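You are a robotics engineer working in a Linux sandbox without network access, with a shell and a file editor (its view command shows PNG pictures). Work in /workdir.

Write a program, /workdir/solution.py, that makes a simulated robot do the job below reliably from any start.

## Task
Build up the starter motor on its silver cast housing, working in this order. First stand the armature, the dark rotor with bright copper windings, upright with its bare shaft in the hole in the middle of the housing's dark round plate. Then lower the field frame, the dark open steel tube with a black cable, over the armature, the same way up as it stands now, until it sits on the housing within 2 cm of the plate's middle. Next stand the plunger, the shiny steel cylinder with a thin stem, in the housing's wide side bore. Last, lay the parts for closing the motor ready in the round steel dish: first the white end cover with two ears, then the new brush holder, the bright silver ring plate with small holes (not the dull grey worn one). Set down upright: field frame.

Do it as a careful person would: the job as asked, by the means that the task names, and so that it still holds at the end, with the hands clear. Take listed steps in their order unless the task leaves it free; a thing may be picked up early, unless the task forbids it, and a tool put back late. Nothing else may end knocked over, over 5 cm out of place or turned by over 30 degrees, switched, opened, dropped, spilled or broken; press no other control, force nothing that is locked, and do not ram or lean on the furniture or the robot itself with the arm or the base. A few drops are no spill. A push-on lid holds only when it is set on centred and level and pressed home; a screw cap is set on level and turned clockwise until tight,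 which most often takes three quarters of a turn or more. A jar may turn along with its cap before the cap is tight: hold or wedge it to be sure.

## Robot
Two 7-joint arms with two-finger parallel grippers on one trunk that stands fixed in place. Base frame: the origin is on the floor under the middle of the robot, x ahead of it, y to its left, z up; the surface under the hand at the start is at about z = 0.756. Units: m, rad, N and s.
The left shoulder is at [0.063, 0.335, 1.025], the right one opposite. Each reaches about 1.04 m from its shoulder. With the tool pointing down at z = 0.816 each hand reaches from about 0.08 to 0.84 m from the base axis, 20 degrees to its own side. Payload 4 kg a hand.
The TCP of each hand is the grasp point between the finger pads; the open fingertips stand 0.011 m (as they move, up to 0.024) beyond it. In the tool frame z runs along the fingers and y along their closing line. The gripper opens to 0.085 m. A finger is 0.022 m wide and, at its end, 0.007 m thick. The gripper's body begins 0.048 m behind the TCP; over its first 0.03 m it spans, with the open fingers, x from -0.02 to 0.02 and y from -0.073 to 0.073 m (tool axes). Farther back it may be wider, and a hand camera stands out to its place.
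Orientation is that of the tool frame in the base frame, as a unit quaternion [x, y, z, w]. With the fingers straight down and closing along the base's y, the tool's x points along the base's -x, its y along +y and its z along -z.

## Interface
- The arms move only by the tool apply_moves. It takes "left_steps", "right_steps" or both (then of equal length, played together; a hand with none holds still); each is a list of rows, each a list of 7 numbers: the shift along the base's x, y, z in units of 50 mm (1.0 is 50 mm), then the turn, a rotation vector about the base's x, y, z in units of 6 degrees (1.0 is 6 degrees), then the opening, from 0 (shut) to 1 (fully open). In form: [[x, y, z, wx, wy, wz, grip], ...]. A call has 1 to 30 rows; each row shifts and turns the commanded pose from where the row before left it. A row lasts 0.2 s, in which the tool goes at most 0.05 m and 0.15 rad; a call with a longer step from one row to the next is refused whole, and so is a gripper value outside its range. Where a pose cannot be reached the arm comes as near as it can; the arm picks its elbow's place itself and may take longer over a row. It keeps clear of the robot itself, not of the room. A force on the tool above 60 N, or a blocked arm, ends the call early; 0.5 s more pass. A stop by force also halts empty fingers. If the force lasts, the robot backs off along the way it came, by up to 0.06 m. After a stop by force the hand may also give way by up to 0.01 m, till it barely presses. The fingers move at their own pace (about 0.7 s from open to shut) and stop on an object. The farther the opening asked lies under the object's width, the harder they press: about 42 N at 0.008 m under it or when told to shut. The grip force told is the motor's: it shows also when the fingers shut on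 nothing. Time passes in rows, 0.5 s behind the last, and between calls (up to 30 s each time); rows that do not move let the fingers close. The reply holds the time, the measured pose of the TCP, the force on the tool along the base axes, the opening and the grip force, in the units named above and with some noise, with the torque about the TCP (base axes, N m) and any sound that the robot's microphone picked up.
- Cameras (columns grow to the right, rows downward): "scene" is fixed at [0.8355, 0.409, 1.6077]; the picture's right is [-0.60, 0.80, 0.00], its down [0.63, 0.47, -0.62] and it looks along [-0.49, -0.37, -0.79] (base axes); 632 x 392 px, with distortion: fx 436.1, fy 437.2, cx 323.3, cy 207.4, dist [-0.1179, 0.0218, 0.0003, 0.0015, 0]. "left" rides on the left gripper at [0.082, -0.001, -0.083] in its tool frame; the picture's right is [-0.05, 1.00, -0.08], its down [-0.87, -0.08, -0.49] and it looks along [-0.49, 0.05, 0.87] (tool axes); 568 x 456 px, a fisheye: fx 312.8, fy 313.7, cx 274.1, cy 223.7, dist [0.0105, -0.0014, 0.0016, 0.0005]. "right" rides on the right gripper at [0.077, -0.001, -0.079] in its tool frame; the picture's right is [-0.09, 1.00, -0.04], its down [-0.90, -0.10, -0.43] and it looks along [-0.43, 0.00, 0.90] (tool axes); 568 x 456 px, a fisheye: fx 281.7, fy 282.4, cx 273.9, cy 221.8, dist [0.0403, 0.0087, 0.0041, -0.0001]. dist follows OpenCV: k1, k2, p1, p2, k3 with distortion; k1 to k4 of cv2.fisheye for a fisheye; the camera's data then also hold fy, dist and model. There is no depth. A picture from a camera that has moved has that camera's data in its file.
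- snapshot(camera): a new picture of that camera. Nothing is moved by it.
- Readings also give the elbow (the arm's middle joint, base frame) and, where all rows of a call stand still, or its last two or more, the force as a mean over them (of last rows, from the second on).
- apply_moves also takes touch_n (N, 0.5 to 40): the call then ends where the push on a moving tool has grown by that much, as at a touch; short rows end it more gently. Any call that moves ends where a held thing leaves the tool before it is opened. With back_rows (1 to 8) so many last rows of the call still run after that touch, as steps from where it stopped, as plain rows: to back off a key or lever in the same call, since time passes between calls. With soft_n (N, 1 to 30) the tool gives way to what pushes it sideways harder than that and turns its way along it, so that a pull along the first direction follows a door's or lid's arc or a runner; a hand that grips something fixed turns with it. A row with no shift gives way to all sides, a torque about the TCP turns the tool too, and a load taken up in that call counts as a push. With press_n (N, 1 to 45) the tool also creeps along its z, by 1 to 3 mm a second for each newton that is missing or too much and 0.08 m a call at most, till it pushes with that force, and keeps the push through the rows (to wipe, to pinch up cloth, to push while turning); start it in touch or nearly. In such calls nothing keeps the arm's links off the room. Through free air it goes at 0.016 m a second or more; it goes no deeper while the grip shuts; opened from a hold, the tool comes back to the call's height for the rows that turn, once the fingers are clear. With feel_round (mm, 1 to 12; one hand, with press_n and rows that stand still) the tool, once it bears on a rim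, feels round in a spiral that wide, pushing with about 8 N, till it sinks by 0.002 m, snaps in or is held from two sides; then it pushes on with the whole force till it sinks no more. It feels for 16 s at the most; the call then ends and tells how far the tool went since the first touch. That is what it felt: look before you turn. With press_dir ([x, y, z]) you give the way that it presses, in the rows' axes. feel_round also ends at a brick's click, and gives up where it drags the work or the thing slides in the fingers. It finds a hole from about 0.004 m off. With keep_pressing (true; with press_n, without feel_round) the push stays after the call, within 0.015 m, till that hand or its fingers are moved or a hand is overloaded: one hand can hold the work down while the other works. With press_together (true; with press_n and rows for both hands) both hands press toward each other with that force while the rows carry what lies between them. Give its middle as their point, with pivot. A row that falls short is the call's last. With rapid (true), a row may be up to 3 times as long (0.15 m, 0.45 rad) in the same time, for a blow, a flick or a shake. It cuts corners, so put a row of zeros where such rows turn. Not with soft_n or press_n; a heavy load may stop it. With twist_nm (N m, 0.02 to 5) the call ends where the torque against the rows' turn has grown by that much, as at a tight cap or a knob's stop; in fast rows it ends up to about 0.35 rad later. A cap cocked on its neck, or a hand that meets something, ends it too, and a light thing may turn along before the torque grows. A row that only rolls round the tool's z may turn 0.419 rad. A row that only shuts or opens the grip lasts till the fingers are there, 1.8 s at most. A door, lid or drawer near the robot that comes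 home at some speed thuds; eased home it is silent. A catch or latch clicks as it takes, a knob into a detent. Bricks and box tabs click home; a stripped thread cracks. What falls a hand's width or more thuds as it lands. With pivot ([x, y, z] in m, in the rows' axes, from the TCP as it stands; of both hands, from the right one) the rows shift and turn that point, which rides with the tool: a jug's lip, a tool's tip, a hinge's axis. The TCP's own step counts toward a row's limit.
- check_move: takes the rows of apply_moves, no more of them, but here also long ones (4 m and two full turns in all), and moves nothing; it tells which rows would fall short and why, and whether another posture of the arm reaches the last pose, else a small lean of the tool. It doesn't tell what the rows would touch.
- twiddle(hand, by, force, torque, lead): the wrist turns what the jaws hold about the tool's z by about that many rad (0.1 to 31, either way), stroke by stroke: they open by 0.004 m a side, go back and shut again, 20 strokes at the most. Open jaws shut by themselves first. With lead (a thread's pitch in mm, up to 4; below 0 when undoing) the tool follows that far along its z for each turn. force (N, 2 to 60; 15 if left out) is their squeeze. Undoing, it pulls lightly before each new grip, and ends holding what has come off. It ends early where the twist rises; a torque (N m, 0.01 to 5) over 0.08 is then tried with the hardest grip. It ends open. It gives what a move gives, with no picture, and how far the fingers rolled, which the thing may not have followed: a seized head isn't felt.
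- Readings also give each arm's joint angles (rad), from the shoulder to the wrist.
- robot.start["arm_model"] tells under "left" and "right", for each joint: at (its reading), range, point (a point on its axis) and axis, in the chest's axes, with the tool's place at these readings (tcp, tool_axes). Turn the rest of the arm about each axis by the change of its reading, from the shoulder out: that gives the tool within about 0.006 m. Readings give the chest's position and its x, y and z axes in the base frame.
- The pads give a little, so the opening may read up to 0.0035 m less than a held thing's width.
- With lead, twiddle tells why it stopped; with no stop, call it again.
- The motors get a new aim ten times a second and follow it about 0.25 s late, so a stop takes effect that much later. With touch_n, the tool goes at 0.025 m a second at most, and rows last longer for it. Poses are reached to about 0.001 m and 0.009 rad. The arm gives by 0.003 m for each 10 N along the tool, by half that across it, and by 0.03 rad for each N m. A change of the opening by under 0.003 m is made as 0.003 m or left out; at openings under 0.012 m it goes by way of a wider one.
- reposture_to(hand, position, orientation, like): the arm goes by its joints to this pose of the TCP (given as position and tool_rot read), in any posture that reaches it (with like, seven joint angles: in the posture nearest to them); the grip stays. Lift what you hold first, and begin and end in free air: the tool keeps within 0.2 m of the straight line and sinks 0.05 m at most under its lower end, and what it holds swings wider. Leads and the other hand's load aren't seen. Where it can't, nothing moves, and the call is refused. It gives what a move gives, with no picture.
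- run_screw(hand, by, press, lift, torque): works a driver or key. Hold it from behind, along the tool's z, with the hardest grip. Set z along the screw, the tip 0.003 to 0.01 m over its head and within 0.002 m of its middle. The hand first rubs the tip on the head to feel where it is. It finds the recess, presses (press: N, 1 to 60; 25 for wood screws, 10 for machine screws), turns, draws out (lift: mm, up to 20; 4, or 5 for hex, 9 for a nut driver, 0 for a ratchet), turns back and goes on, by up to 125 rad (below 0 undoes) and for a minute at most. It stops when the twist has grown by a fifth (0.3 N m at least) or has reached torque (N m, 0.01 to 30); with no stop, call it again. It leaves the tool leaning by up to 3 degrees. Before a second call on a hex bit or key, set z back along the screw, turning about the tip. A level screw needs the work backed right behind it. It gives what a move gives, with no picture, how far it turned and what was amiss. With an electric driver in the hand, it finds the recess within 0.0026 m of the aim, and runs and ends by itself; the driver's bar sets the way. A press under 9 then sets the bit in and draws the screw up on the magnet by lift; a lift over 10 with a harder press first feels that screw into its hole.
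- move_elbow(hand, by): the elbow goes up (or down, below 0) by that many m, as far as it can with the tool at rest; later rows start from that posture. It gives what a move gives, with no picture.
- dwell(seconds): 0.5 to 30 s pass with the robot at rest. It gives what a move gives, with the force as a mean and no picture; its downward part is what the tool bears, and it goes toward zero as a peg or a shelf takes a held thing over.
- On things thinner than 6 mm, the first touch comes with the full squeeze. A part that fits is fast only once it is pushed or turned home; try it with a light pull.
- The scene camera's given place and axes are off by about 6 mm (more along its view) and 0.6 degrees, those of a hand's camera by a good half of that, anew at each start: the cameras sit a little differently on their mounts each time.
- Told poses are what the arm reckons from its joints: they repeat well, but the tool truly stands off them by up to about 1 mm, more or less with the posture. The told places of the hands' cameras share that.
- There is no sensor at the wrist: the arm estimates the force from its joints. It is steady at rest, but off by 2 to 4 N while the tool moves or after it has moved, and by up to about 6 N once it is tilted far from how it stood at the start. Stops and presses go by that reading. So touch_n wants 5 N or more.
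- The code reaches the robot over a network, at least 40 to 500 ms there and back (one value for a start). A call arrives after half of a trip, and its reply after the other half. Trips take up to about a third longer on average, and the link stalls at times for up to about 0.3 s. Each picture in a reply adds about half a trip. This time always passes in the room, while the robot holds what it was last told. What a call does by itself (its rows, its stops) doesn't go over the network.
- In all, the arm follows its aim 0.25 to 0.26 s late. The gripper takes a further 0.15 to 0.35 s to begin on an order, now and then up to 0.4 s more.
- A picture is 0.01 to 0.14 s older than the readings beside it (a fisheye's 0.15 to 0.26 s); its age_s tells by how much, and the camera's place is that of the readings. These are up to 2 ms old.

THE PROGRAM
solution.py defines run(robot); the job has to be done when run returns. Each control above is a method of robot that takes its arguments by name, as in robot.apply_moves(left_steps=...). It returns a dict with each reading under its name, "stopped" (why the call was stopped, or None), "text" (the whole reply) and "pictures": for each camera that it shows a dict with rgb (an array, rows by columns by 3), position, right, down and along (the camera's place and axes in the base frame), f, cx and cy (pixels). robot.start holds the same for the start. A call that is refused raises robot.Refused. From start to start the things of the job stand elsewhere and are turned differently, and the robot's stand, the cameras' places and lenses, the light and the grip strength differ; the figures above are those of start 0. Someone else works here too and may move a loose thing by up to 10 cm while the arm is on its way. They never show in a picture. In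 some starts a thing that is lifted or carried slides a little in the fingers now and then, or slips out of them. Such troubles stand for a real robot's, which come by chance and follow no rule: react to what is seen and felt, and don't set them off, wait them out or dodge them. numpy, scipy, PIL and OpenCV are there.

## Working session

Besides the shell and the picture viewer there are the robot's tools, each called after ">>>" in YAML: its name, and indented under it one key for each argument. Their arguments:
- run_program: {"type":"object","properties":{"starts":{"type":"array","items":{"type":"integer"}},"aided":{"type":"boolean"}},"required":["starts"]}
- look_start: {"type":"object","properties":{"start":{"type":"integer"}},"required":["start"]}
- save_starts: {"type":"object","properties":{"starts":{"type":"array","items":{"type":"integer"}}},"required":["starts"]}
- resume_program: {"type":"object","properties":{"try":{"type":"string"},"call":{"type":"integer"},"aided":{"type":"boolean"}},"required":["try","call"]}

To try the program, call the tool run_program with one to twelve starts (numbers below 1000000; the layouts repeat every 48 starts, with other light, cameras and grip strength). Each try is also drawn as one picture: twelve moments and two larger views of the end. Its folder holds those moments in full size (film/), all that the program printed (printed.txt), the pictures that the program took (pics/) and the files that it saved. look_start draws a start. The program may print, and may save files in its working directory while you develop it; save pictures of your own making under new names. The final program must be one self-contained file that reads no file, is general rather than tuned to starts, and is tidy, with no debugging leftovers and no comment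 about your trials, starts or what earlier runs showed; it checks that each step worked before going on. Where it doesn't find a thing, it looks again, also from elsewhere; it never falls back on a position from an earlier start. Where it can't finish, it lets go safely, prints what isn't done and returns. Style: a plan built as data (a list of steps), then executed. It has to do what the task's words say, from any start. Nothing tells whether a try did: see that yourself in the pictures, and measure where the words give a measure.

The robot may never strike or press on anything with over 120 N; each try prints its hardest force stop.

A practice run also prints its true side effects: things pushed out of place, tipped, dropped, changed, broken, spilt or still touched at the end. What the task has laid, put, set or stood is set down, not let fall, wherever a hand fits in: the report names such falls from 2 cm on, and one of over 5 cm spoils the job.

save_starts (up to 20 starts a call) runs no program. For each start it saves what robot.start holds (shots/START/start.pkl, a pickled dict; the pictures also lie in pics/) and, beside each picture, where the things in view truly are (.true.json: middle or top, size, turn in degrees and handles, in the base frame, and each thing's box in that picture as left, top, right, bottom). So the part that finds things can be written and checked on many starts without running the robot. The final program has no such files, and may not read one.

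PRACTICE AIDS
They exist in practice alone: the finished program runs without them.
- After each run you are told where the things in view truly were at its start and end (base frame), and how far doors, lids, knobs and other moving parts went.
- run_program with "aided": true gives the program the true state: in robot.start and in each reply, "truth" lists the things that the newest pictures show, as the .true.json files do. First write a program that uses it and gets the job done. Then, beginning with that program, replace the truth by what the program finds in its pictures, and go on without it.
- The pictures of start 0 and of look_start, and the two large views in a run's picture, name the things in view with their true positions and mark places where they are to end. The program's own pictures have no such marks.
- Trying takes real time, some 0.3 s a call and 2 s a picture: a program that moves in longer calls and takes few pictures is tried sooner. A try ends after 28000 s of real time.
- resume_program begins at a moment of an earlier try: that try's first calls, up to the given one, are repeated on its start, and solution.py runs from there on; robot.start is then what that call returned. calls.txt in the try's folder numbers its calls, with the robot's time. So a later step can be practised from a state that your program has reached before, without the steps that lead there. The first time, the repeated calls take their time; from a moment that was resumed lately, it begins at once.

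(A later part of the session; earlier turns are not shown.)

```bash
cd /workdir/dev; ls; wc -l p*.py; cat p1_core.py
```

```text
build.sh
c6.pkl
common.py
d6.pkl
d7.pkl
e.py
e1.py
ed.py
explore1.py
explore2.py
explore3.py
lib.py
lying.pkl
mock.py
moves.sh
old
p1_core.py
p2_vision.py
p3_arms.py
p4_job.py
p9_debug.py
pecks.sh
resume.sh
sheet.py
show.py
smoke.py
sum.sh
surveys.pkl
t1.py
t10.py
t11.py
t12.py
t13.py
t14.py
t15.py
t15a.py
t16.py
t17.py
t18.py
t19.py
t2.py
t20.py
t3.py
t4.py
t5.py
t6.py
t7.py
t8.py
t9.py
x_block.py
x_feel.py
x_piv.py
x_pl.py
x_pl2.py
x_q.py
x_resume.py
  257 p1_core.py
  334 p2_vision.py
  321 p3_arms.py
  505 p4_job.py
   72 p9_debug.py
 1489 total
"""Builds up the starter motor on its housing and lays the closing parts in the dish."""
from contextlib import suppress
from dataclasses import dataclass, field
from itertools import combinations, product

import cv2
import numpy as np
from scipy import ndimage
from scipy.linalg import block_diag
from scipy.optimize import brute
from scipy.signal import correlate
from scipy.sparse import coo_matrix
from scipy.sparse.csgraph import connected_components
from scipy.spatial.distance import cdist
from scipy.spatial.transform import Rotation

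MM = 0.001
UP = np.array([0.0, 0.0, 1.0])


class Trouble(Exception):
    """A step did not go as it should."""


# ---------------------------------------------------------------- geometry

def unit(v):
    v = np.asarray(v, float)
    return v / np.maximum(np.linalg.norm(v, axis=-1, keepdims=True), 1e-12)


def length(v):
    return float(np.linalg.norm(v))


def wrap(degrees):
    return (degrees + 180.0) % 360.0 - 180.0


def bearing(v):
    return float(np.degrees(np.arctan2(v[1], v[0])))


def heading(degrees):
    angle = np.radians(degrees)
    return np.stack([np.cos(angle), np.sin(angle), np.zeros_like(angle)], -1)


def angle_between(a, b):
    return float(np.degrees(np.arctan2(length(np.cross(a, b)), np.dot(a, b))))


def turn(axis, degrees):
    return Rotation.from_rotvec(unit(axis) * degrees, degrees=True).as_matrix()


def swing(a, b):
    """The smallest rotation that takes direction a to direction b."""
    axis = np.cross(a, b)
    if length(axis) < 1e-9:
        axis = np.cross(a, [0.6, 0.8, 0.0])
    return turn(axis, angle_between(a, b))


def attitude(yaw, pitch=0.0):
    """Tool axes: fingers down, camera side towards yaw; a pitch above 0 lowers the camera."""
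    return turn(UP, yaw) @ turn([0, 1, 0], pitch) @ np.diag([1.0, -1.0, -1.0])


@dataclass
class Pose:
    at: np.ndarray
    axes: np.ndarray = field(default_factory=lambda: np.eye(3))

    def __matmul__(self, other):
        return Pose(self.at + self.axes @ other.at, self.axes @ other.axes)

    def __call__(self, points):
        return np.asarray(points) @ self.axes.T + self.at

    @property
    def z(self):
        return self.axes[:, 2]

    def inverse(self):
        return Pose(-self.axes.T @ self.at, self.axes.T)

    def shifted(self, by):
        return Pose(self.at + by, self.axes)

    def at_height(self, z):
        return Pose(np.array([self.at[0], self.at[1], z]), self.axes)

    def along(self, distance):
        return self.at + distance * self.z

    def turned(self, rotation, pivot):
        return Pose(pivot + rotation @ (self.at - pivot), rotation @ self.axes)

    def near(self, other, distance, degrees):
        twist = Rotation.from_matrix(self.axes.T @ other.axes).magnitude()
        return length(self.at - other.at) < distance and np.degrees(twist) < degrees

    def balls(self, balls):
        """Balls (x, y, z, radius), given in mm in this frame, in m in the outer one."""
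        balls = np.reshape(balls, (-1, 4)) * MM
        return np.column_stack([self(balls[:, :3]), balls[:, 3]])


def small_motion(six):
    return Pose(np.array(six[:3], float), Rotation.from_rotvec(six[3:6]).as_matrix())


# ---------------------------------------------------------------- cameras

def sample(image, pixels):
    """An image's values at a grid of pixel positions."""
    return cv2.remap(image, pixels.astype(np.float32), None, cv2.INTER_LINEAR)


class View:
    """One picture, with the pose and the lens of its camera."""

    def __init__(self, picture, side, correction=None):
        self.side = side
        self.rgb = np.ascontiguousarray(picture["rgb"], np.uint8)
        self.tone = np.log(cv2.GaussianBlur(self.rgb.astype(np.float32), (0, 0), 0.7) + 30)
        self.clear = np.zeros(self.rgb.shape[:2], np.float32)
        self.clear[4:-4, 4:-4] = 1
        axes = np.column_stack([picture["right"], picture["down"], picture["along"]])
        self.told = Pose(np.array(picture["position"], float), Rotation.from_matrix(axes).as_matrix())
        self.pose = self.told @ correction if correction else self.told
        self.focal = np.array([picture["f"], picture.get("fy", picture["f"])])
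        self.middle = np.array([picture["cx"], picture["cy"]])
        self.dist = np.array(picture.get("dist", np.zeros(5)), float)
        self.fisheye = picture.get("model") == "fisheye"
        row, column = np.indices(self.clear.shape)
        self.clear[np.hypot(column - self.middle[0], row - self.middle[1]) > self.focal[0]] = 0

    def blank(self, corners):
        """Leave out what a convex body with these corners hides."""
        edges = np.linspace(corners[:, None], corners[None], 6).reshape(-1, 3)
        cv2.fillConvexPoly(self.clear, cv2.convexHull(self.project(edges).round().astype(np.int32)), 0)

    def blank_balls(self, balls):
        """Leave out what these balls (x, y, z, radius) hide."""
        sizes = 1.2 * self.focal[0] * balls[:, 3] / np.linalg.norm(balls[:, :3] - self.pose.at, axis=1)
        for pixel, size in zip(self.project(balls[:, :3]), sizes):
            cv2.circle(self.clear, pixel.round().astype(int).tolist(), int(size) + 3, 0, -1)

    def project(self, points):
        x, y, z = np.moveaxis((points - self.pose.at) @ self.pose.axes, -1, 0)
        k = self.dist
        if self.fisheye:
            r = np.maximum(np.hypot(x, y), 1e-9)
            t = np.minimum(np.arctan2(r, z), 1.6)
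            s = t * t
            gain = t * (1 + s * (k[0] + s * (k[1] + s * (k[2] + s * k[3])))) / r
            u, v = x * gain, y * gain
        else:
            z = np.maximum(z, 0.7 * np.hypot(x, y) + 1e-9)
            x, y = x / z, y / z
            s = x * x + y * y
            gain = 1 + s * (k[0] + s * (k[1] + s * k[4]))
            u = x * gain + 2 * k[2] * x * y + k[3] * (s + 2 * x * x)
            v = y * gain + 2 * k[3] * x * y + k[2] * (s + 2 * y * y)
        return np.stack([u, v], -1) * self.focal + self.middle

    def drift(self, later, point, radius):
        """How far what lies round point has moved across the picture in a later view from the same place."""
        pixel, scale = self.project(point).tolist(), length(point - self.pose.at) / self.focal[0]
        half = int(radius / scale)
        patch = cv2.getRectSubPix(self.rgb, (2 * half, 2 * half), pixel)
        area = cv2.getRectSubPix(later.rgb, (4 * half, 4 * half), pixel)
        corner = cv2.minMaxLoc(cv2.matchTemplate(area, patch, cv2.TM_CCOEFF_NORMED))[3]
        return self.pose.axes[:, :2] @ np.subtract(corner, half) * scale

    def rays(self, pixels):
        """Directions through pixels of a hand's fisheye, in the camera's own axes."""
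        uv = (pixels - self.middle) / self.focal
        bent = np.linalg.norm(uv, axis=-1, keepdims=True)
        k, t = self.dist, bent
        for _ in range(12):
            s = t * t
            t = bent / (1 + s * (k[0] + s * (k[1] + s * (k[2] + s * k[3]))))
        return np.concatenate([unit(uv) * np.sin(t), np.cos(t)], -1)


def feature_tracks(views):
    """Spots seen in three views or more: for each sighting its view, its spot and its ray."""
    sift = cv2.SIFT_create(1500, contrastThreshold=0.012, enable_precise_upscale=True)
    found = [sift.detectAndCompute(cv2.cvtColor(v.rgb, cv2.COLOR_RGB2GRAY), None) for v in views]
    rays = [v.rays(np.array([k.pt for k in keys])) for v, (keys, _) in zip(views, found)]
    first = np.cumsum([0] + [len(r) for r in rays])
    links = []
    for a, b in combinations(range(len(views)), 2):
        matches = cv2.BFMatcher().knnMatch(found[a][1], found[b][1], k=2)
        pairs = [(m.queryIdx, m.trainIdx) for m, n in matches if m.distance < 0.75 * n.distance]
        i, j = np.array(pairs, int).reshape(-1, 2).T
        ray_a, ray_b = rays[a][i] @ views[a].told.axes.T, rays[b][j] @ views[b].told.axes.T
        base = views[b].told.at - views[a].told.at
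        meet = np.abs(np.sum(unit(np.cross(base, ray_a)) * ray_b, 1)) < 0.06
        meet &= (ray_a - ray_b) @ base > 0
        links.append(np.column_stack([first[a] + i[meet], first[b] + j[meet]]))
    links = np.vstack(links)
    graph = coo_matrix((np.ones(len(links)), tuple(links.T)), shape=(first[-1], first[-1]))
    spot = connected_components(graph, directed=False)[1]
    view = np.repeat(np.arange(len(views)), np.diff(first))
    once = np.unique(spot * len(views) + view, return_index=True)[1]
    once = once[np.bincount(spot[once])[spot[once]] >= 3]
    return view[once], np.unique(spot[once], return_inverse=True)[1], np.vstack(rays)[once]


def sums(index, values, count):
    total = np.zeros((count, *values.shape[1:]))
    np.add.at(total, index, values)
    return total


def adjust_bundle(views):
    """How far each camera truly stood off its told pose (six numbers a view), and the spots seen."""
    view, spot, ray = feature_tracks(views)
    if len(spot) < 200:
        raise Trouble("the hands' cameras show too little to be calibrated")
    count, spots, pixel = len(views), spot.max() + 1, 1 / views[0].focal[0]
    same_camera = np.array([[a.side == b.side for a in views] for b in views])
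    mount_error = np.diag(np.square([0.003, 0.003, 0.008, 0.006, 0.006, 0.006]))
    arm_error = np.diag(np.square([0.0004] * 3 + [0.001] * 3))
    prior = np.linalg.inv(np.kron(same_camera, mount_error) + np.kron(np.eye(count), arm_error))
    offsets, weight = np.zeros((count, 6)), np.ones(len(spot))
    for limit in np.array([10, 6, 3, 2, 1, 1, 0.6, 0.6, 0.6, 0.6]) * pixel:
        poses = [v.told @ small_motion(six) for v, six in zip(views, offsets)]
        eye, axes = np.array([p.at for p in poses])[view], np.array([p.axes for p in poses])[view]
        sight = np.einsum("nij,nj->ni", axes, ray)
        across = (np.eye(3) - sight[:, :, None] * sight[:, None, :]) * weight[:, None, None]
        points = np.linalg.solve(sums(spot, across, spots) + 1e-12 * np.eye(3),
                                 sums(spot, across @ eye[:, :, None], spots))[:, :, 0]
        local = np.einsum("nji,nj->ni", axes, points[spot] - eye)
        depth, seen = np.linalg.norm(local, axis=1), unit(local)
        miss = np.linalg.norm(seen - ray, axis=1)
        trust = 1 / (1 + (miss / limit) ** 2)
        weight = (trust / depth) ** 2
        gain = (trust / (0.4 * pixel))[:, None, None]
        by_shift = (np.eye(3) - seen[:, :, None] * seen[:, None, :]) / depth[:, None, None]
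        by_spot = gain * (axes @ by_shift)
        by_view = -gain * np.concatenate([by_shift, np.cross(np.eye(3), seen[:, None, :])], 1)
        residue = gain * (seen - ray)[:, :, None]
        coupling = np.zeros((spots, count, 6, 3))
        coupling[spot, view] = by_view @ by_spot.mT
        coupling = coupling.reshape(spots, -1, 3)
        reduced = coupling @ np.linalg.inv(sums(spot, by_spot @ by_spot.mT, spots) + 1e-3 * np.eye(3))
        stiffness = (block_diag(*sums(view, by_view @ by_view.mT, count)) + prior
                     - np.tensordot(reduced, coupling, ([0, 2], [0, 2])))
        pull = (sums(view, by_view @ residue, count).ravel() + prior @ offsets.ravel()
                - (reduced @ sums(spot, by_spot @ residue, spots)).sum(0).ravel())
        offsets -= np.linalg.solve(stiffness, pull).reshape(count, 6)
    return offsets, points[sums(spot, miss > pixel, spots) == 0]
```

```bash
cd /workdir/dev; cat p2_vision.py
```

```text
# ---------------------------------------------------------------- the parts' shapes

@dataclass(frozen=True, eq=False)
class Shape:
    """A round part, in mm along its own axis from its foot.

    rims: circles that show as edges (radius, height, tone)
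    walls: cylinders whose outline shows (radius, from, to, tone); a lying part is spotted by the first
    solids: cylinders that make up its bulk (radius, from, to, radius of the hollow)
    marks: the circles by which the standing part is spotted (radius, height, tone)
    lugs: what stands out on its own x axis (radius, height, tone, number round the part)
    tint: a circle whose colour tells it from its like (radius, height, weights of red, green and blue)
    lumps: balls that cover what is not round (x, y, z, radius)
    weight: in N, where it matters to the arm
    flips: whether it may as well lie on its flat top
    Tone is 1 where the inside is lighter than the outside, -1 where it is darker, else 0.
    """
    name: str
    rims: tuple = ()
    walls: tuple = ()
    solids: tuple = ()
    marks: tuple = ()
    lugs: tuple = ()
    tint: tuple = ()
    lumps: tuple = ()
    weight: float = 0
    flips: bool = False

    @property
    def radius(self):
        return max(solid[0] for solid in self.solids) * MM

    @property
    def height(self):
        return max(solid[2] for solid in self.solids) * MM

    @property
    def can_lie(self):
        return self.height > 3 * self.radius


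PLATE = Shape("housing",
              rims=((7, 82.3, -1), (39.9, 81.6, -1), (31, 86.1, -1), (54.9, 67.6, -1), (60.5, 67, 1)),
              solids=((39, 60, 81.5, 0), (60, 0, 65, 0)),
              marks=((7.3, 82, -1), (40, 79, -1), (60.3, 67, 1)))
BORE = Shape("side bore",
             rims=((19.2, 75.2, -1), (31.5, 75.2, 1)),
             solids=((31.5, 0, 75, 19.2),),
             marks=((19.5, 75, -1), (31.5, 75, 1)))
HOUSING = (PLATE, BORE)
BORE_FROM_PLATE = 115 * MM
ARMATURE = Shape("armature",
                 rims=((8.2, 209, 1), (9.9, 209, -1), (28.9, 146.2, 1), (28.5, 72.8, -1)),
                 walls=((28.3, 74, 145, -1), (15, 175, 195, 0), (13, 202, 208, 0), (6.9, 2, 42, 0)),
                 solids=((6.75, 0, 44, 0), (15.5, 44, 52, 0), (24, 52, 72, 0), (28.5, 72, 147, 0),
                         (26, 147, 168, 0), (15, 168, 196, 0), (13, 201, 209, 0)),
                 marks=((28.5, 75, -1), (28.5, 105, -1), (28.5, 135, -1)),
                 tint=(5, 180, 0.6, -0.3, -0.3),
                 weight=11)
SHAFT = Shape("armature's shaft",
              walls=((6.8, 1, 7, 0), (6.8, 8, 14, 0), (6.8, 15, 24, 0), (6.8, 25, 42, 0)),
              solids=ARMATURE.solids)
FRAME = Shape("field frame",
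              rims=((35, 135.1, -1), (38.1, 134.7, 0), (38.5, 1.5, -1), (30.5, 28, 1)),
              walls=((38.6, 4, 130, -1),),
              solids=((38.5, 1, 135, 35), (36, 28, 90, 30.5)),
              marks=((35, 135, -1), (38.5, 100, -1), (38.5, 30, -1)),
              lugs=(52, 120, -1, 1),
              lumps=((42, 0, 120, 10), (50, 0, 120, 13), (55, -8, 100, 8), (56, -14, 75, 8), (59, -18, 50, 8),
                     (68, -21, 25, 8), (88, -23, 12, 8), (108, -24, 8, 8), (125, -25, 8, 8)),
              weight=16.5)
PLUNGER = Shape("plunger",
                rims=((11.3, 35, 0), (11.3, 76, 0)),
                walls=((11.3, 37, 74, 0), (2.5, 1, 18, 0), (5.8, 21, 33, -1), (3.6, 78, 89, 0), (8, 91, 99, 0)),
                solids=((2.5, 0, 35, 0), (11.3, 35, 76, 0), (3, 76, 100, 0)))
COVER = Shape("end cover",
              rims=((17.1, 37.2, 0), (41.3, 22.5, 1), (42.1, 1, 1)),
              walls=((42, 2, 20, 1),),
              solids=((41.5, 0, 22.5, 0), (17.5, 22, 37.5, 0)),
              marks=((41.5, 22, 1), (42, 8, 1)),
              lugs=(50, 16, 1, 2),
              lumps=((48, 0, 15, 7), (-48, 0, 15, 7)))
HOLDER = Shape("brush holder",
               rims=((37.6, 18.5, 0), (18.3, 18.5, 0)),
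               solids=((37.5, 16.5, 18.5, 18.3), (31, 0, 16.5, 21)),
               marks=((37.5, 18.5, 1), (18.2, 18.5, -1)),
               lugs=(27, 0, 1, 4),
               tint=(28, 18.5, 0.3, 0.3, 0.3),
               flips=True)
DISH = Shape("dish",
             rims=((74.8, 41.8, 0), (64, 13.5, 0)),
             solids=((64, 0, 13.5, 0), (75, 25, 41.8, 70)),
             marks=((74, 41.5, 0), (64, 13.5, 0)))
SHAPES = (PLATE, BORE, FRAME, ARMATURE, COVER, HOLDER, DISH, PLUNGER)


# ---------------------------------------------------------------- finding the parts

STANDING = (0.02, 0.02, 1e-5, 1e-5, 1e-5, 1e-5)
SIDEWAYS = (1e-5, 0.005, 1e-5, 1e-5, 1e-5, 1e-5)
LYING = (0.02, 0.02, 1e-5, 1e-5, 1e-5, 0.3)
LEVEL = (0.02, 0.02, 0.02, 1e-5, 1e-5, 1e-5)
LOOSE = (0.005, 0.005, 0.002, 0.08, 0.08, 0.02)
PINCHED = (0.005, 0.0015, 0.005, 0.002, 0.05, 0.002)
SURE, LIKELY = 0.55, 0.44


def hidden(shape, pose, points, eye):
    """Which points the part at this pose hides from the eye."""
    inward = pose.inverse()
    start = inward(points) / MM
    way = inward(eye) / MM - start
    radius, low, high, hollow = (np.array(shape.solids) + [-0.7, 0.7, -0.7, 0.7]).T[:, :, None]
    crossings = np.sort([(low - start[:, 2]) / way[:, 2], (high - start[:, 2]) / way[:, 2]], 0).clip(0, 1)
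    nearest = np.clip(-np.sum(start[:, :2] * way[:, :2], 1) / np.sum(way[:, :2] ** 2, 1), *crossings)
    off_axis = np.linalg.norm(start[:, :2] + np.array([*crossings, nearest])[..., None] * way[:, :2], axis=-1)
    return np.any((crossings[1] > crossings[0]) & (off_axis.min(0) < radius) & (off_axis.max(0) > hollow), 0)


def distances(shape, pose, points):
    """How far the points are from the bulk of the part at this pose."""
    x, y, z = pose.inverse()(points).T
    radius, low, high, hollow = np.array(shape.solids).T[:, :, None] * MM
    return np.hypot(np.hypot(x, y) - np.hypot(x, y).clip(hollow, radius), z - z.clip(low, high)).min(0)


def overlaps(shape, pose, others):
    """Whether the part at this pose would be inside one of the other things."""
    radius, low, high, hollow = max(shape.solids)
    core = pose(((radius + hollow) * heading(np.arange(0, 360, 40)) + (low + high) * UP) / 2 * MM)
    return any(np.median(distances(*thing, core)) == 0 for thing in others)


def outline(shape, pose, eye):
    """Points on the part's edges as the eye sees them, with each edge's run, outside and tone."""
    pieces = []
    for radius, height, tone in shape.rims:
        outside = heading(np.linspace(0, 360, int(12 + 1.3 * radius), endpoint=False))
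        pieces.append((outside * radius + height * UP, np.cross(UP, outside), outside, tone))
    local = pose.inverse()(eye) / MM
    for radius, low, high, tone in shape.walls:
        if length(local[:2]) > 1.3 * radius:
            heights = np.linspace(low, high, int(3 + (high - low) / 3))[:, None]
            for side in (1, -1):
                outside = heading(bearing(local) + side * np.degrees(np.arccos(radius / length(local[:2]))))
                pieces.append((outside * radius + heights * UP, UP, outside, tone))
    points, run, outside, tone = np.concatenate([np.broadcast_arrays(*piece) for piece in pieces], 1)
    return pose(points * MM), run @ pose.axes.T, outside @ pose.axes.T, tone[:, 0]


def in_sight(points, view, things):
    shown = sample(view.clear, view.project(points)[None])[0] > 0.99
    for shape, pose in things:
        shown &= ~hidden(shape, pose, points, view.pose.at)
    return shown


def edges(shape, pose, view, span, others):
    """For the outline's points in sight: the way to the edge found, its strength, and how they move."""
    points, run, outside, tone = outline(shape, pose, view.pose.at)
    shown = in_sight(points, view, [(shape, pose), *others])
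    if not shown.any():
        return []
    points, run, outside, tone = (a[shown] for a in (points, run, outside, tone))
    pixel = view.project(points)
    flow = (view.project(points[:, None] + 1e-4 * np.eye(3)) - pixel[:, None]) / 1e-4
    grain = np.maximum(view.focal[0] * 0.6 * MM / np.linalg.norm(points - view.pose.at, axis=1), 1)[:, None]
    tangent = unit(np.einsum("ni,nij->nj", run, flow))
    normal = tangent[:, ::-1] * [1, -1]
    normal *= np.where(np.einsum("ni,nij,nj->n", outside, flow, normal) < 0, -1, 1)[:, None]
    steps = np.arange(-span - 1, span + 1.01, 0.5)
    line = pixel[:, None] + steps[:, None] * (grain * normal)[:, None]
    profile = np.mean([sample(view.tone, line + aside * tangent[:, None]) for aside in (-1.2, 0, 1.2)], 0)
    fall = profile[:, :-2] - profile[:, 2:]
    strength = np.where(tone[:, None] == 0, np.sqrt(np.mean(fall ** 2, 2)), tone[:, None] * fall.mean(2))
    before, here, after = strength[:, :-2], strength[:, 1:-1], strength[:, 2:]
    peaks = np.where((here >= before) & (here >= after), here, 0)
    best = np.arange(len(points)), np.argmax(peaks * np.exp(-(steps[2:-2] / span) ** 2), 1)
    bend = np.minimum(before[best] - 2 * here[best] + after[best], -1e-6)
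    offset = steps[2:-2][best[1]] + np.clip(0.25 * (before[best] - after[best]) / bend, -0.25, 0.25)
    by_shift = np.einsum("nij,nj->ni", flow, normal) / grain
    by_turn = np.cross(points - pose.along(shape.height / 2), by_shift)
    return np.column_stack([offset, peaks[best], by_shift, by_turn])


def fit(shape, pose, views, freedom, others=(), axes=np.eye(3)):
    """Draws the part's pose onto its edges; also tells what share of its outline is borne out.

    freedom holds how far it may shift along the given axes (m) and turn about them (rad).
    """
    both = block_diag(axes, axes)
    stiffness, moved, share = both / np.square(freedom) @ both.T, np.zeros(6), 0.0
    for span in (6, 4, 3, 2, 2):
        found = np.array([row for view in views for row in edges(shape, pose, view, span, others)])
        if len(found) < 20:
            return pose, 0.0
        offset, sure, slope = found[:, 0], np.clip(found[:, 1] / 0.03, 0, 1) ** 2, found[:, 2:]
        step = np.zeros(6)
        for limit in np.array([1, 0.6, 0.4, 0.3]) * span:
            weight = sure / (1 + ((offset - slope @ step) / limit) ** 2) ** 2
            step = np.linalg.solve(slope.T * weight @ slope + stiffness, slope.T * weight @ offset - stiffness @ moved)
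        middle = Pose(pose.along(shape.height / 2))
        pose, moved = middle @ small_motion(step) @ middle.inverse() @ pose, moved + step
        share = float(np.sum(sure * (np.abs(offset - slope @ step) < 1.2)) / (len(found) + 5))
    return pose, share


def on_bench(pose):
    """The freedom of a part that rests on the bench in this pose."""
    return STANDING if abs(pose.z[2]) > 0.7 else LYING


def leanings(pose, pivot, angles):
    """The pose, and the pose leant by each of the angles: to all sides or, if it lies, end over end."""
    axes = heading(np.arange(0, 360, 45)) if on_bench(pose) is STANDING else np.outer((1, -1), pose.axes[:, 1])
    return [pose] + [pose.turned(turn(axis, angle), pivot) for angle in angles for axis in axes]


def tones(points, views, things, colour=(1, 1, 1)):
    """How much of the colour the points have in each view; masked where they are out of sight."""
    return np.ma.array([sample(view.tone, view.project(points)[None])[0] @ colour for view in views],
                       mask=[~in_sight(points, view, things) for view in views])


def tinge(shape, pose, views, others):
    """How much of its tint the part would have at this pose."""
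    radius, height, *colour = shape.tint
    seen = tones(pose((radius * heading(np.arange(0, 360, 10)) + height * UP) * MM), views, others, colour)
    return np.median(seen.compressed()) if seen.count() else -np.inf


def face_lugs(shape, pose, views, others):
    """The pose turned about its own axis till its x points at a lug."""
    radius, height, tone, number = shape.lugs
    angles = np.arange(0, 360, 3)
    seen = tone * tones(pose((radius * heading(angles) + height * UP) * MM), views, [(shape, pose), *others])
    likeness = np.array([np.percentile(column.compressed(), 10) if column.count() > 1 else seen.data.min()
                         for column in seen.T])
    likeness = ndimage.uniform_filter1d(likeness.reshape(number, -1).mean(0), 7, mode="wrap")
    return Pose(pose.at, pose.axes @ turn(UP, angles[np.argmax(likeness)]))


def find_pail(views, bench):
    """The middle and the radius of the blue pail's rim: the cone that best covers what the views show blue."""
    sightings, levels = [], np.linspace(0, 1, 6)[:, None]
    for view in views:
        cells = 12 * np.argwhere(view.clear[::12, ::12])
        rays = view.rays(cells[:, ::-1]) @ view.pose.axes.T
        slope = rays[:, :2] / np.minimum(rays[:, 2:], -0.01)
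        foot = view.pose.at[:2] + slope * (bench - view.pose.at[2])
        sightings.append(np.vstack([foot.T, slope.T, view.tone[tuple(cells.T)] @ [-1, 0, 1] > 0.45]))
    x, y, slope_x, slope_y, blue = np.hstack(sightings)

    def misfit(pail):
        z, radius = 1.84 * pail[2] * levels, pail[2] * (0.73 + 0.27 * levels)
        outside = np.min(np.hypot(x + slope_x * z - pail[0], y + slope_y * z - pail[1]) - radius, 0)
        return np.mean(np.abs(np.clip(0.5 - outside / 0.008, 0, 1) - blue)) + 3 * (pail[2] - 0.13) ** 2

    return brute(misfit, np.s_[0.35:0.8:0.06, 0.5:0.9:0.06, 0.125:0.14:0.01])


class Chart:
    """What some views show on level planes over a patch of the bench."""

    CELL = 0.002

    def __init__(self, views, low, high):
        self.views = views
        self.grid = np.stack(np.mgrid[low[0]:high[0]:self.CELL, low[1]:high[1]:self.CELL], -1)

    def slopes(self, z):
        """Edges on the plane at height z, where two views show it, as complex directions: with sign, and without."""
        points = np.dstack([self.grid, np.full(self.grid.shape[:2], z)])
        signed, unsigned, seen = 0, 0, 0.3
        for view in self.views:
            pixels = view.project(points)
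            slope = np.gradient(cv2.GaussianBlur(sample(view.tone.mean(2), pixels), (0, 0), 0.7))
            slope = slope[0] + 1j * slope[1]
            slope /= np.abs(slope) + 0.04
            shown = cv2.erode(sample(view.clear, pixels), np.ones((5, 5)))
            signed, unsigned, seen = signed + shown * slope, unsigned + shown * slope ** 2, seen + shown
        return np.array([signed, unsigned]) * (seen > 2) / seen

    def match(self, slopes, offsets, outside, tone):
        """How well edges at these offsets from each cell, facing these ways, are borne out."""
        facing = outside[:, 0] + 1j * outside[:, 1]
        chart, wanted = (slopes[0], -tone * facing) if tone else (slopes[1], facing ** 2)
        cells = np.round(offsets[:, :2] / self.CELL).astype(int)
        half = np.abs(cells).max()
        kernel = np.zeros((2 * half + 1,) * 2, complex)
        np.add.at(kernel, tuple((cells + half).T), wanted / len(wanted))
        return correlate(chart, kernel, "same", "fft").real

    def peaks(self, score, count):
        cells = np.argwhere(ndimage.maximum_filter(score, 15) == score)
        return [tuple(cell) for cell in cells[np.argsort(-score[tuple(cells.T)])[:count]]]

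    def standing(self, shape, level, count=4):
        """Likely poses of a part that stands on its foot."""
        outside = heading(np.arange(0, 360, 2))
        score = sum(self.match(self.slopes(level + height * MM), outside * radius * MM, outside, tone)
                    for radius, height, tone in shape.marks)
        return [Pose(np.append(self.grid[cell], level)) for cell in self.peaks(score, count)]

    def flipped(self, shape, level):
        """Likely poses of a part that lies on its flat top."""
        sunk = self.standing(shape, level - shape.height)
        return [Pose(pose.at, attitude(0)).at_height(level + shape.height) for pose in sunk]

    def lying(self, shape, level, count=4):
        """Likely poses of a part that lies on its side, either way round, with its x downward."""
        slopes = self.slopes(level + shape.radius)
        radius, low, high, tone = shape.walls[0]
        half, spread = (high - low) / 2 + 2, np.linspace(-1, 1, 30)[:, None]
        angles, scores = np.arange(0, 180, 7.5), []
        for way in heading(angles):
            across = np.cross(UP, way)
            sides = [(s * across * radius + spread * way * half, s * across) for s in (1, -1)]
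            sides += [(s * way * half + spread * across * radius, s * way) for s in (1, -1)]
            offsets, outside = np.concatenate([np.broadcast_arrays(*side) for side in sides], 1)
            scores.append(self.match(slopes, offsets * MM, outside, tone or 1))
        poses = []
        for cell, flip in product(self.peaks(np.max(scores, 0), count), (0, 180)):
            axes = turn(UP, angles[np.argmax([s[cell] for s in scores])] + flip) @ turn([0, 1, 0], 90)
            poses.append(Pose(np.append(self.grid[cell], level + shape.radius), axes) @ Pose(-(low + high) / 2 * MM * UP))
        return poses

    def propped(self, shape, level):
        """Likely poses of a part that has come to rest on or against something."""
        poses = self.lying if shape.can_lie else self.standing
        return [leant for above in (0.014, 0.035) for pose in poses(shape, level + above, 2)
                for leant in leanings(pose, pose.along(shape.height / 2), (15, 30))]
```

```bash
cd /workdir/dev; cat p3_arms.py
```

```text
# ---------------------------------------------------------------- arms

def fingertip_reach(width):
    """How far the fingertips stand beyond the TCP at this opening."""
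    return 0.024 - 0.013 * (width / Hand.OPEN) ** 2.5


def gripper_bodies(width):
    """Corners of the gripper's convex pieces in the tool frame, at this opening."""
    half, tip = width / 2, fingertip_reach(width)
    finger = list(product((-0.013, 0.013), (half - 0.002, half + 0.012), (tip - 0.04, tip + 0.002)))
    knuckle = list(product((-0.015, 0.015), (half, half + 0.029), (tip - 0.06, tip - 0.039)))
    link = [(x, y, z) for x in (-0.02, 0.02)
            for y, z in ((half, tip - 0.041), (half + 0.014, tip - 0.04), (0.004, -0.085), (0.076, -0.085))]
    palm = list(product((-0.034, 0.034), (-0.04, 0.04), (-0.09, -0.068)))
    return [np.array(piece) * [1, side, 1] for piece in (finger, knuckle, link, palm) for side in (1, -1)]


def hand_balls(width):
    """Balls (mm, tool frame) that cover the gripper at this opening, its camera and the wrist."""
    half, tip = width / 2 / MM, fingertip_reach(width) / MM
    finger = [(7, half + 4, tip - 4, 4), (5, half + 6, tip - 20, 7), (7, half + 12, tip - 46, 13)]
    return ([(sx * x, sy * y, z, r) for x, y, z, r in finger for sx in (1, -1) for sy in (1, -1)]
            + [(0, side * (0.6 * half + 28), -62, 21) for side in (1, -1)]
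            + [(0, 0, -108, 43), (0, 0, -160, 47), (0, 0, -210, 47), (0, 0, -260, 50),
               (80, 0, -88, 25), (60, 0, -125, 30), (60, 0, -180, 48)])


class Hand:
    """One arm with its gripper, its camera and the part that it holds."""

    OPEN = 0.085
    ROW_TIME = 0.2

    def __init__(self, robot, side, readings):
        self.robot, self.side, self.readings = robot, side, readings
        chest = Pose(np.array(readings["chest position"]), np.array(readings["chest axes"]).T)
        model = readings["arm_model"][side]
        joints = chest([*model["point"][1::2], model["tcp"]])
        self.shoulder, self.links = joints[0], np.linalg.norm(np.diff(joints, axis=0), axis=1)
        self.sign = np.sign(self.shoulder[1])
        self.home = Pose(self.shoulder + [0.33, 0.2 * self.sign, 0.11], attitude(0))
        self.mount = self.pose.inverse() @ View(readings["pictures"][side], side).told
        self.correction = Pose(np.zeros(3))
        self.opening = self.OPEN
        self.other = None  # the other hand
        self.part = None  # the shape that it holds
        self.grip = None  # how it took that part
        self.source = None  # where that part was before
        self.hold = None  # that part's pose in the tool frame
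        self.claims = []  # tool poses that the other hand has to leave room for

    def read(self, name):
        return np.array(self.readings[f"{self.side}_{name}"], float)

    @property
    def pose(self):
        return Pose(self.read("position"), Rotation.from_quat(self.read("tool_rot")).as_matrix())

    @property
    def width(self):
        return max(float(self.read("gripper_width")), 0.0)

    @property
    def holds(self):
        return bool(self.part) and self.width > self.opening + 0.003

    @property
    def load(self):
        """The pose of the part that it holds."""
        return self.pose @ self.hold

    @property
    def at_home(self):
        return length(self.pose.at - self.home.at) < 0.02

    def look(self):
        picture = self.robot.snapshot(camera=self.side)["pictures"][self.side]
        view = View(picture, self.side, self.correction)
        for corners in gripper_bodies(self.width):
            view.blank(self.pose(corners))
        view.blank_balls(self.other.balls())
        return view

    def aiming(self, target, axes, distance):
        """The tool pose at which the camera has target in the middle of its picture."""
        return Pose(target - axes @ self.mount.along(distance), axes)

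    def joints(self, pose):
        """Where the elbow, held high, and the wrist are with the tool at this pose."""
        upper, fore, hand = self.links
        wrist = pose.along(-hand)
        span, way = length(wrist - self.shoulder), unit(wrist - self.shoulder)
        ahead = (span ** 2 + upper ** 2 - fore ** 2) / (2 * span)
        return self.shoulder + ahead * way + np.sqrt(max(upper ** 2 - ahead ** 2, 1e-4)) * unit(UP - way[2] * way), wrist

    def balls(self, pose=None, width=None):
        """Balls that cover the whole arm: as it stands, or with the tool at this pose and opening."""
        elbow, wrist = self.joints(pose) if pose else (self.read("elbow"), self.pose.along(-self.links[2]))
        arm = [*np.linspace(wrist, elbow, 4), *np.linspace(elbow, self.shoulder, 5)[1:], self.shoulder - 0.1 * UP]
        return np.vstack([(pose or self.pose).balls(hand_balls(width or self.width)), [(*at, 0.062) for at in arm]])

    def strain(self, pose, weight=0):
        """How near to their limits (1) the stretch, the wrist's bend and twist and the shoulder's torque are."""
        elbow, wrist = self.joints(pose)
        forearm, reach = wrist - elbow, wrist - self.shoulder
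        twist = angle_between(np.cross(reach, UP), swing(pose.z, forearm) @ pose.axes[:, 1])
        levers = (np.array([elbow, wrist, pose.at]) - self.shoulder) @ heading(bearing(reach))
        torque = levers @ [19.5, 19.5, 10.8 + weight]
        return np.abs([length(reach) - 0.495, angle_between(forearm, pose.z), twist, torque]) / [0.23, 114, 165, 35.5]

    def coordinates(self, pose):
        """Position, lean and yaw, such that going straight between two keeps the wrist in range."""
        lean = swing(-UP, pose.z)
        outward = bearing(pose.along(-0.15) - self.shoulder)
        yaw = outward + wrap(bearing((lean.T @ pose.axes)[:, 0]) - outward)
        return np.concatenate([pose.at, Rotation.from_matrix(lean).as_rotvec(degrees=True), [yaw]])

    def between(self, start, goal, step, turn_step, eased=False):
        """Poses on the way to goal, at most step (m) and turn_step (degrees) apart."""
        first = self.coordinates(start)
        way = self.coordinates(goal) - first
        count = max(length(way[:3]) / step, length(way[3:]) / turn_step)
        paces = np.ones(max(int(np.ceil(count)), 1))
        if eased and count > 0.4:
            paces = np.concatenate([[0.5], paces[1:], [0.5]])
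        return [Pose(c[:3], Rotation.from_rotvec(c[3:6], degrees=True).as_matrix() @ attitude(c[6]))
                for c in first + np.outer(np.cumsum(paces) / paces.sum(), way)]

    def rows(self, goals, step, turn_step, eased):
        rows, last = [], self.pose
        for goal in goals:
            for here in self.between(last, goal, step, turn_step, eased):
                spin = Rotation.from_matrix(here.axes @ last.axes.T).as_rotvec(degrees=True)
                rows.append([*((here.at - last.at) / 0.05).tolist(), *(spin / 6).tolist(), self.opening / self.OPEN])
                last = here
        return rows

    def still(self, count):
        return [[0.0] * 6 + [self.opening / self.OPEN]] * count

    def play(self, rows, **options):
        """Runs the rows; gives why they were stopped, if they were."""
        for first in range(0, len(rows), 30):
            try:
                reply = self.robot.apply_moves(**{f"{self.side}_steps": rows[first:first + 30]}, **options)
            except self.robot.Refused as refusal:
                raise Trouble(f"a move was refused: {refusal}") from refusal
            self.readings.update(reply)
            if self.part and not self.holds and np.any(np.array(rows)[:, :6]):
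                raise Trouble(f"the {self.part.name} has slipped from the fingers")
            if reply["stopped"]:
                return reply["stopped"]
        return None

    def reaches(self, *goals):
        step = 0.04
        while len(rows := self.rows(goals, step, 300 * step, eased=False)) > 30:
            step *= 1.3
        try:
            reply = self.robot.check_move(**{f"{self.side}_steps": rows})
        except self.robot.Refused:
            return False
        return f"{self.side} hand would fall short" not in reply

    def go(self, *goals, speed=0.2):
        """Moves through free air and makes sure of arriving."""
        for way in (goals, goals[-1:], goals[-1:]):
            rows = self.rows(way, speed * self.ROW_TIME, min(8.0, 3.0 + 25 * speed), eased=True)
            if stopped := self.play(rows + self.still(2)):
                raise Trouble(stopped)
            if self.pose.near(goals[-1], 0.005, 4):
                return
            if not self.pose.near(goals[-1], 0.025, 45):
                break
        raise Trouble(f"the {self.side} arm fell short of its aim")

    def feel(self, goal, force, speed=0.02):
        """Moves slowly till something pushes back with that force; tells whether something did."""
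        return bool(self.play(self.rows([goal], speed * self.ROW_TIME, 1.0, eased=False), touch_n=force))

    def spiral(self, size):
        """Presses down lightly and feels round, up to size (mm) to the sides, till the load sinks."""
        self.play(self.still(3), press_n=8, press_dir=[0, 0, -1], feel_round=size)

    def unwind(self):
        """Brings the arm home in its plain posture, by its joints, if it is not there or they have wandered."""
        outward = np.radians(bearing(self.home.at - self.shoulder))
        plain = np.array([-outward, 0.15, 0, 1.4, 0, 1.6, outward])
        if not self.at_home:
            self.play(self.rows([self.pose.at_height(self.home.at[2])], 0.02, 8, eased=True) + self.still(2))
        if self.pose.at[2] < self.home.at[2] - 0.06:
            raise Trouble(f"the {self.side} arm does not come clear")
        if not self.at_home or np.abs(self.read("joint angles") - plain).max() > 0.6:
            with suppress(self.robot.Refused):
                self.readings.update(self.robot.reposture_to(
                    hand=self.side, position=self.home.at.tolist(), like=plain.tolist(),
                    orientation=Rotation.from_matrix(self.home.axes).as_quat().tolist()))

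    def set_opening(self, width, rows=4):
        self.opening = float(np.clip(width, 0.0, self.OPEN))
        self.play(self.still(rows))


# ---------------------------------------------------------------- the bench and what is on it

WORK_AREA = (0.28, -0.72), (1.0, 0.68)


class Scene:
    """The bench and the things of the job, as they were last seen."""

    CLUTTER_HEIGHT = 0.27

    def __init__(self, hands):
        self.hands = hands
        self.bench = 0.756
        self.places = {}
        self.missed = {}  # where the things that have gone missing were before
        self.seats = {}  # what the parts that are in place rest in
        self.pail = np.zeros(3)  # x, y and radius
        self.free = np.zeros(2)  # the stretch of y that the job takes up; clutter may stand beyond it

    def others(self, *shapes):
        """All things but these, resting or held, with their poses."""
        loads = {hand.part: hand.load for hand in self.hands if hand.part}
        return [(shape, pose) for shape, pose in {**self.places, **loads}.items() if shape not in shapes]

    def note(self, shape, pose):
        """Notes where the thing is; what rests in it has come along."""
        before = self.missed.pop(shape, self.places.get(shape))
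        for part, seat in self.seats.items():
            if seat is shape and part in self.places:
                self.places[part] = self.places[part].shifted(pose.at - before.at)
        self.places[shape] = pose
        self.free = np.array([min(self.free[0], pose.at[1] - 0.14), max(self.free[1], pose.at[1] + 0.14)])

    def forget(self, *shapes):
        self.missed.update({shape: self.places.pop(shape) for shape in shapes if shape in self.places})

    def settle(self, shape, views, resting=(), loose=(), least=SURE):
        """Notes the part at the best of the poses, on the bench or anyhow, if the views bear it out."""
        others = self.others(shape)
        found = [fit(shape, pose, views, on_bench(pose), others) for pose in resting]
        found += [(pose, share - 0.04) for pose, share in (fit(shape, pose, views, LOOSE, others) for pose in loose)]
        found = [(pose, share) for pose, share in found if share > least and not overlaps(shape, pose, others)]
        if shape.tint:
            found = [(pose, share + tinge(shape, pose, views, others)) for pose, share in found]
        pose, score = max(found, key=lambda item: item[1], default=(None, 0))
        if score > 0:
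            self.note(shape, face_lugs(shape, pose, views, others) if shape.lugs and resting else pose)
        return score > 0

    def anchor(self, views, shape):
        """Shifts each view so that it shows this thing just where it is noted."""
        for view in views:
            seen, share = fit(shape, self.places[shape], [view], STANDING, [*self.others(shape), *self.missed.items()])
            if share > SURE:
                view.pose = view.pose.shifted(self.places[shape].at - seen.at)

    def spot(self, shape, chart, loose=()):
        """Looks for the part all over the chart, and notes it if it is there."""
        poses = chart.standing(shape, self.bench) if shape.marks else []
        poses += chart.flipped(shape, self.bench) if shape.flips else []
        poses += chart.lying(shape, self.bench) if shape.can_lie else []
        if shape is BORE and PLATE in self.places:
            poses = [p for p in poses if abs(length(p.at - self.places[PLATE].at) - BORE_FROM_PLATE) < 0.01]
        propped = chart.propped(shape, self.bench) if loose else []
        return self.settle(shape, chart.views, poses, [*loose, *propped])

    def gaps(self, hand, balls, skip=()):
        """How far each ball is from the bench, the parts, the pail, the other arm and where unknown things may stand.

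        That is to both sides of the job, and anywhere while a thing is missing.
        """
        points, (x, y, z), other = balls[:, :3], balls[:, :3].T, hand.other
        arms = [other.balls(pose) + [0, 0, 0, 0.02] for pose in (None, *other.claims)]
        lumps = np.vstack([pose.balls(shape.lumps) for shape, pose in self.places.items()] + arms)
        inside = np.zeros_like(y) if self.missed else np.minimum(y - self.free[0], self.free[1] - y)
        above = z - self.bench - self.CLUTTER_HEIGHT
        unknown = np.max([inside, WORK_AREA[0][0] - x, above, balls[:, 3] + 0.008], 0)
        pail = np.maximum(np.hypot(x - self.pail[0], y - self.pail[1]) - self.pail[2] - 0.008, above)
        gaps = [z - self.bench, (cdist(points, lumps[:, :3]) - lumps[:, 3]).min(1), pail, unknown]
        gaps += [distances(shape, pose, points) for shape, pose in self.places.items() if shape not in skip]
        return np.min(gaps, 0) - balls[:, 3]

    def cost(self, hand, pose, width, skip=(), weight=0):
        """How awkward this tool pose is; infinite where it is out of reach or touches anything but skip."""
        strain = hand.strain(pose, weight)
        if strain.max() > 1:
            return np.inf
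        balls = hand.balls(pose, width)
        gaps = self.gaps(hand, balls, skip)
        if gaps.min() < 0:
            return np.inf
        effort = np.sum(0.3 * strain ** 2 + 2 * strain ** 8) + 30 * max(strain[3] - 0.94, 0)
        return effort + np.sum(np.maximum(1 - gaps / balls[:, 3], 0) ** 2)

    def room(self, hand, pose):
        """The least gap round the arm and its load at this pose; below 0 where it is out of reach."""
        if hand.strain(pose).max() > 1.03:
            return -1.0
        balls = [hand.balls(pose, max(hand.opening, hand.width))]
        if hand.part:
            rims = [(*point[:2], z, 10) for radius, *ends in hand.part.solids for z in ends
                    for point in radius * heading(np.arange(0, 360, 45))]
            balls.append((pose @ hand.hold).balls([*rims, *hand.part.lumps]))
        return self.gaps(hand, np.vstack(balls)).min()

    def route(self, hand, goal, least=0.005):
        """The lowest way to goal that keeps the arm and its load well clear of everything."""
        start, routes = hand.pose, []
        for z in np.arange(min(start.at[2], goal.at[2], self.bench + 0.4), self.bench + 0.52, 0.025):
            ends = [pose.at_height(max(z, pose.at[2])) for pose in (start, goal)]
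            routes.append((min(self.room(hand, pose) for pose in hand.between(*ends, 0.02, 8)), [*ends, goal]))
            if routes[-1][0] > 0.02:
                break
        room, route = max(routes, key=lambda item: item[0])
        return route if room > least else None
```

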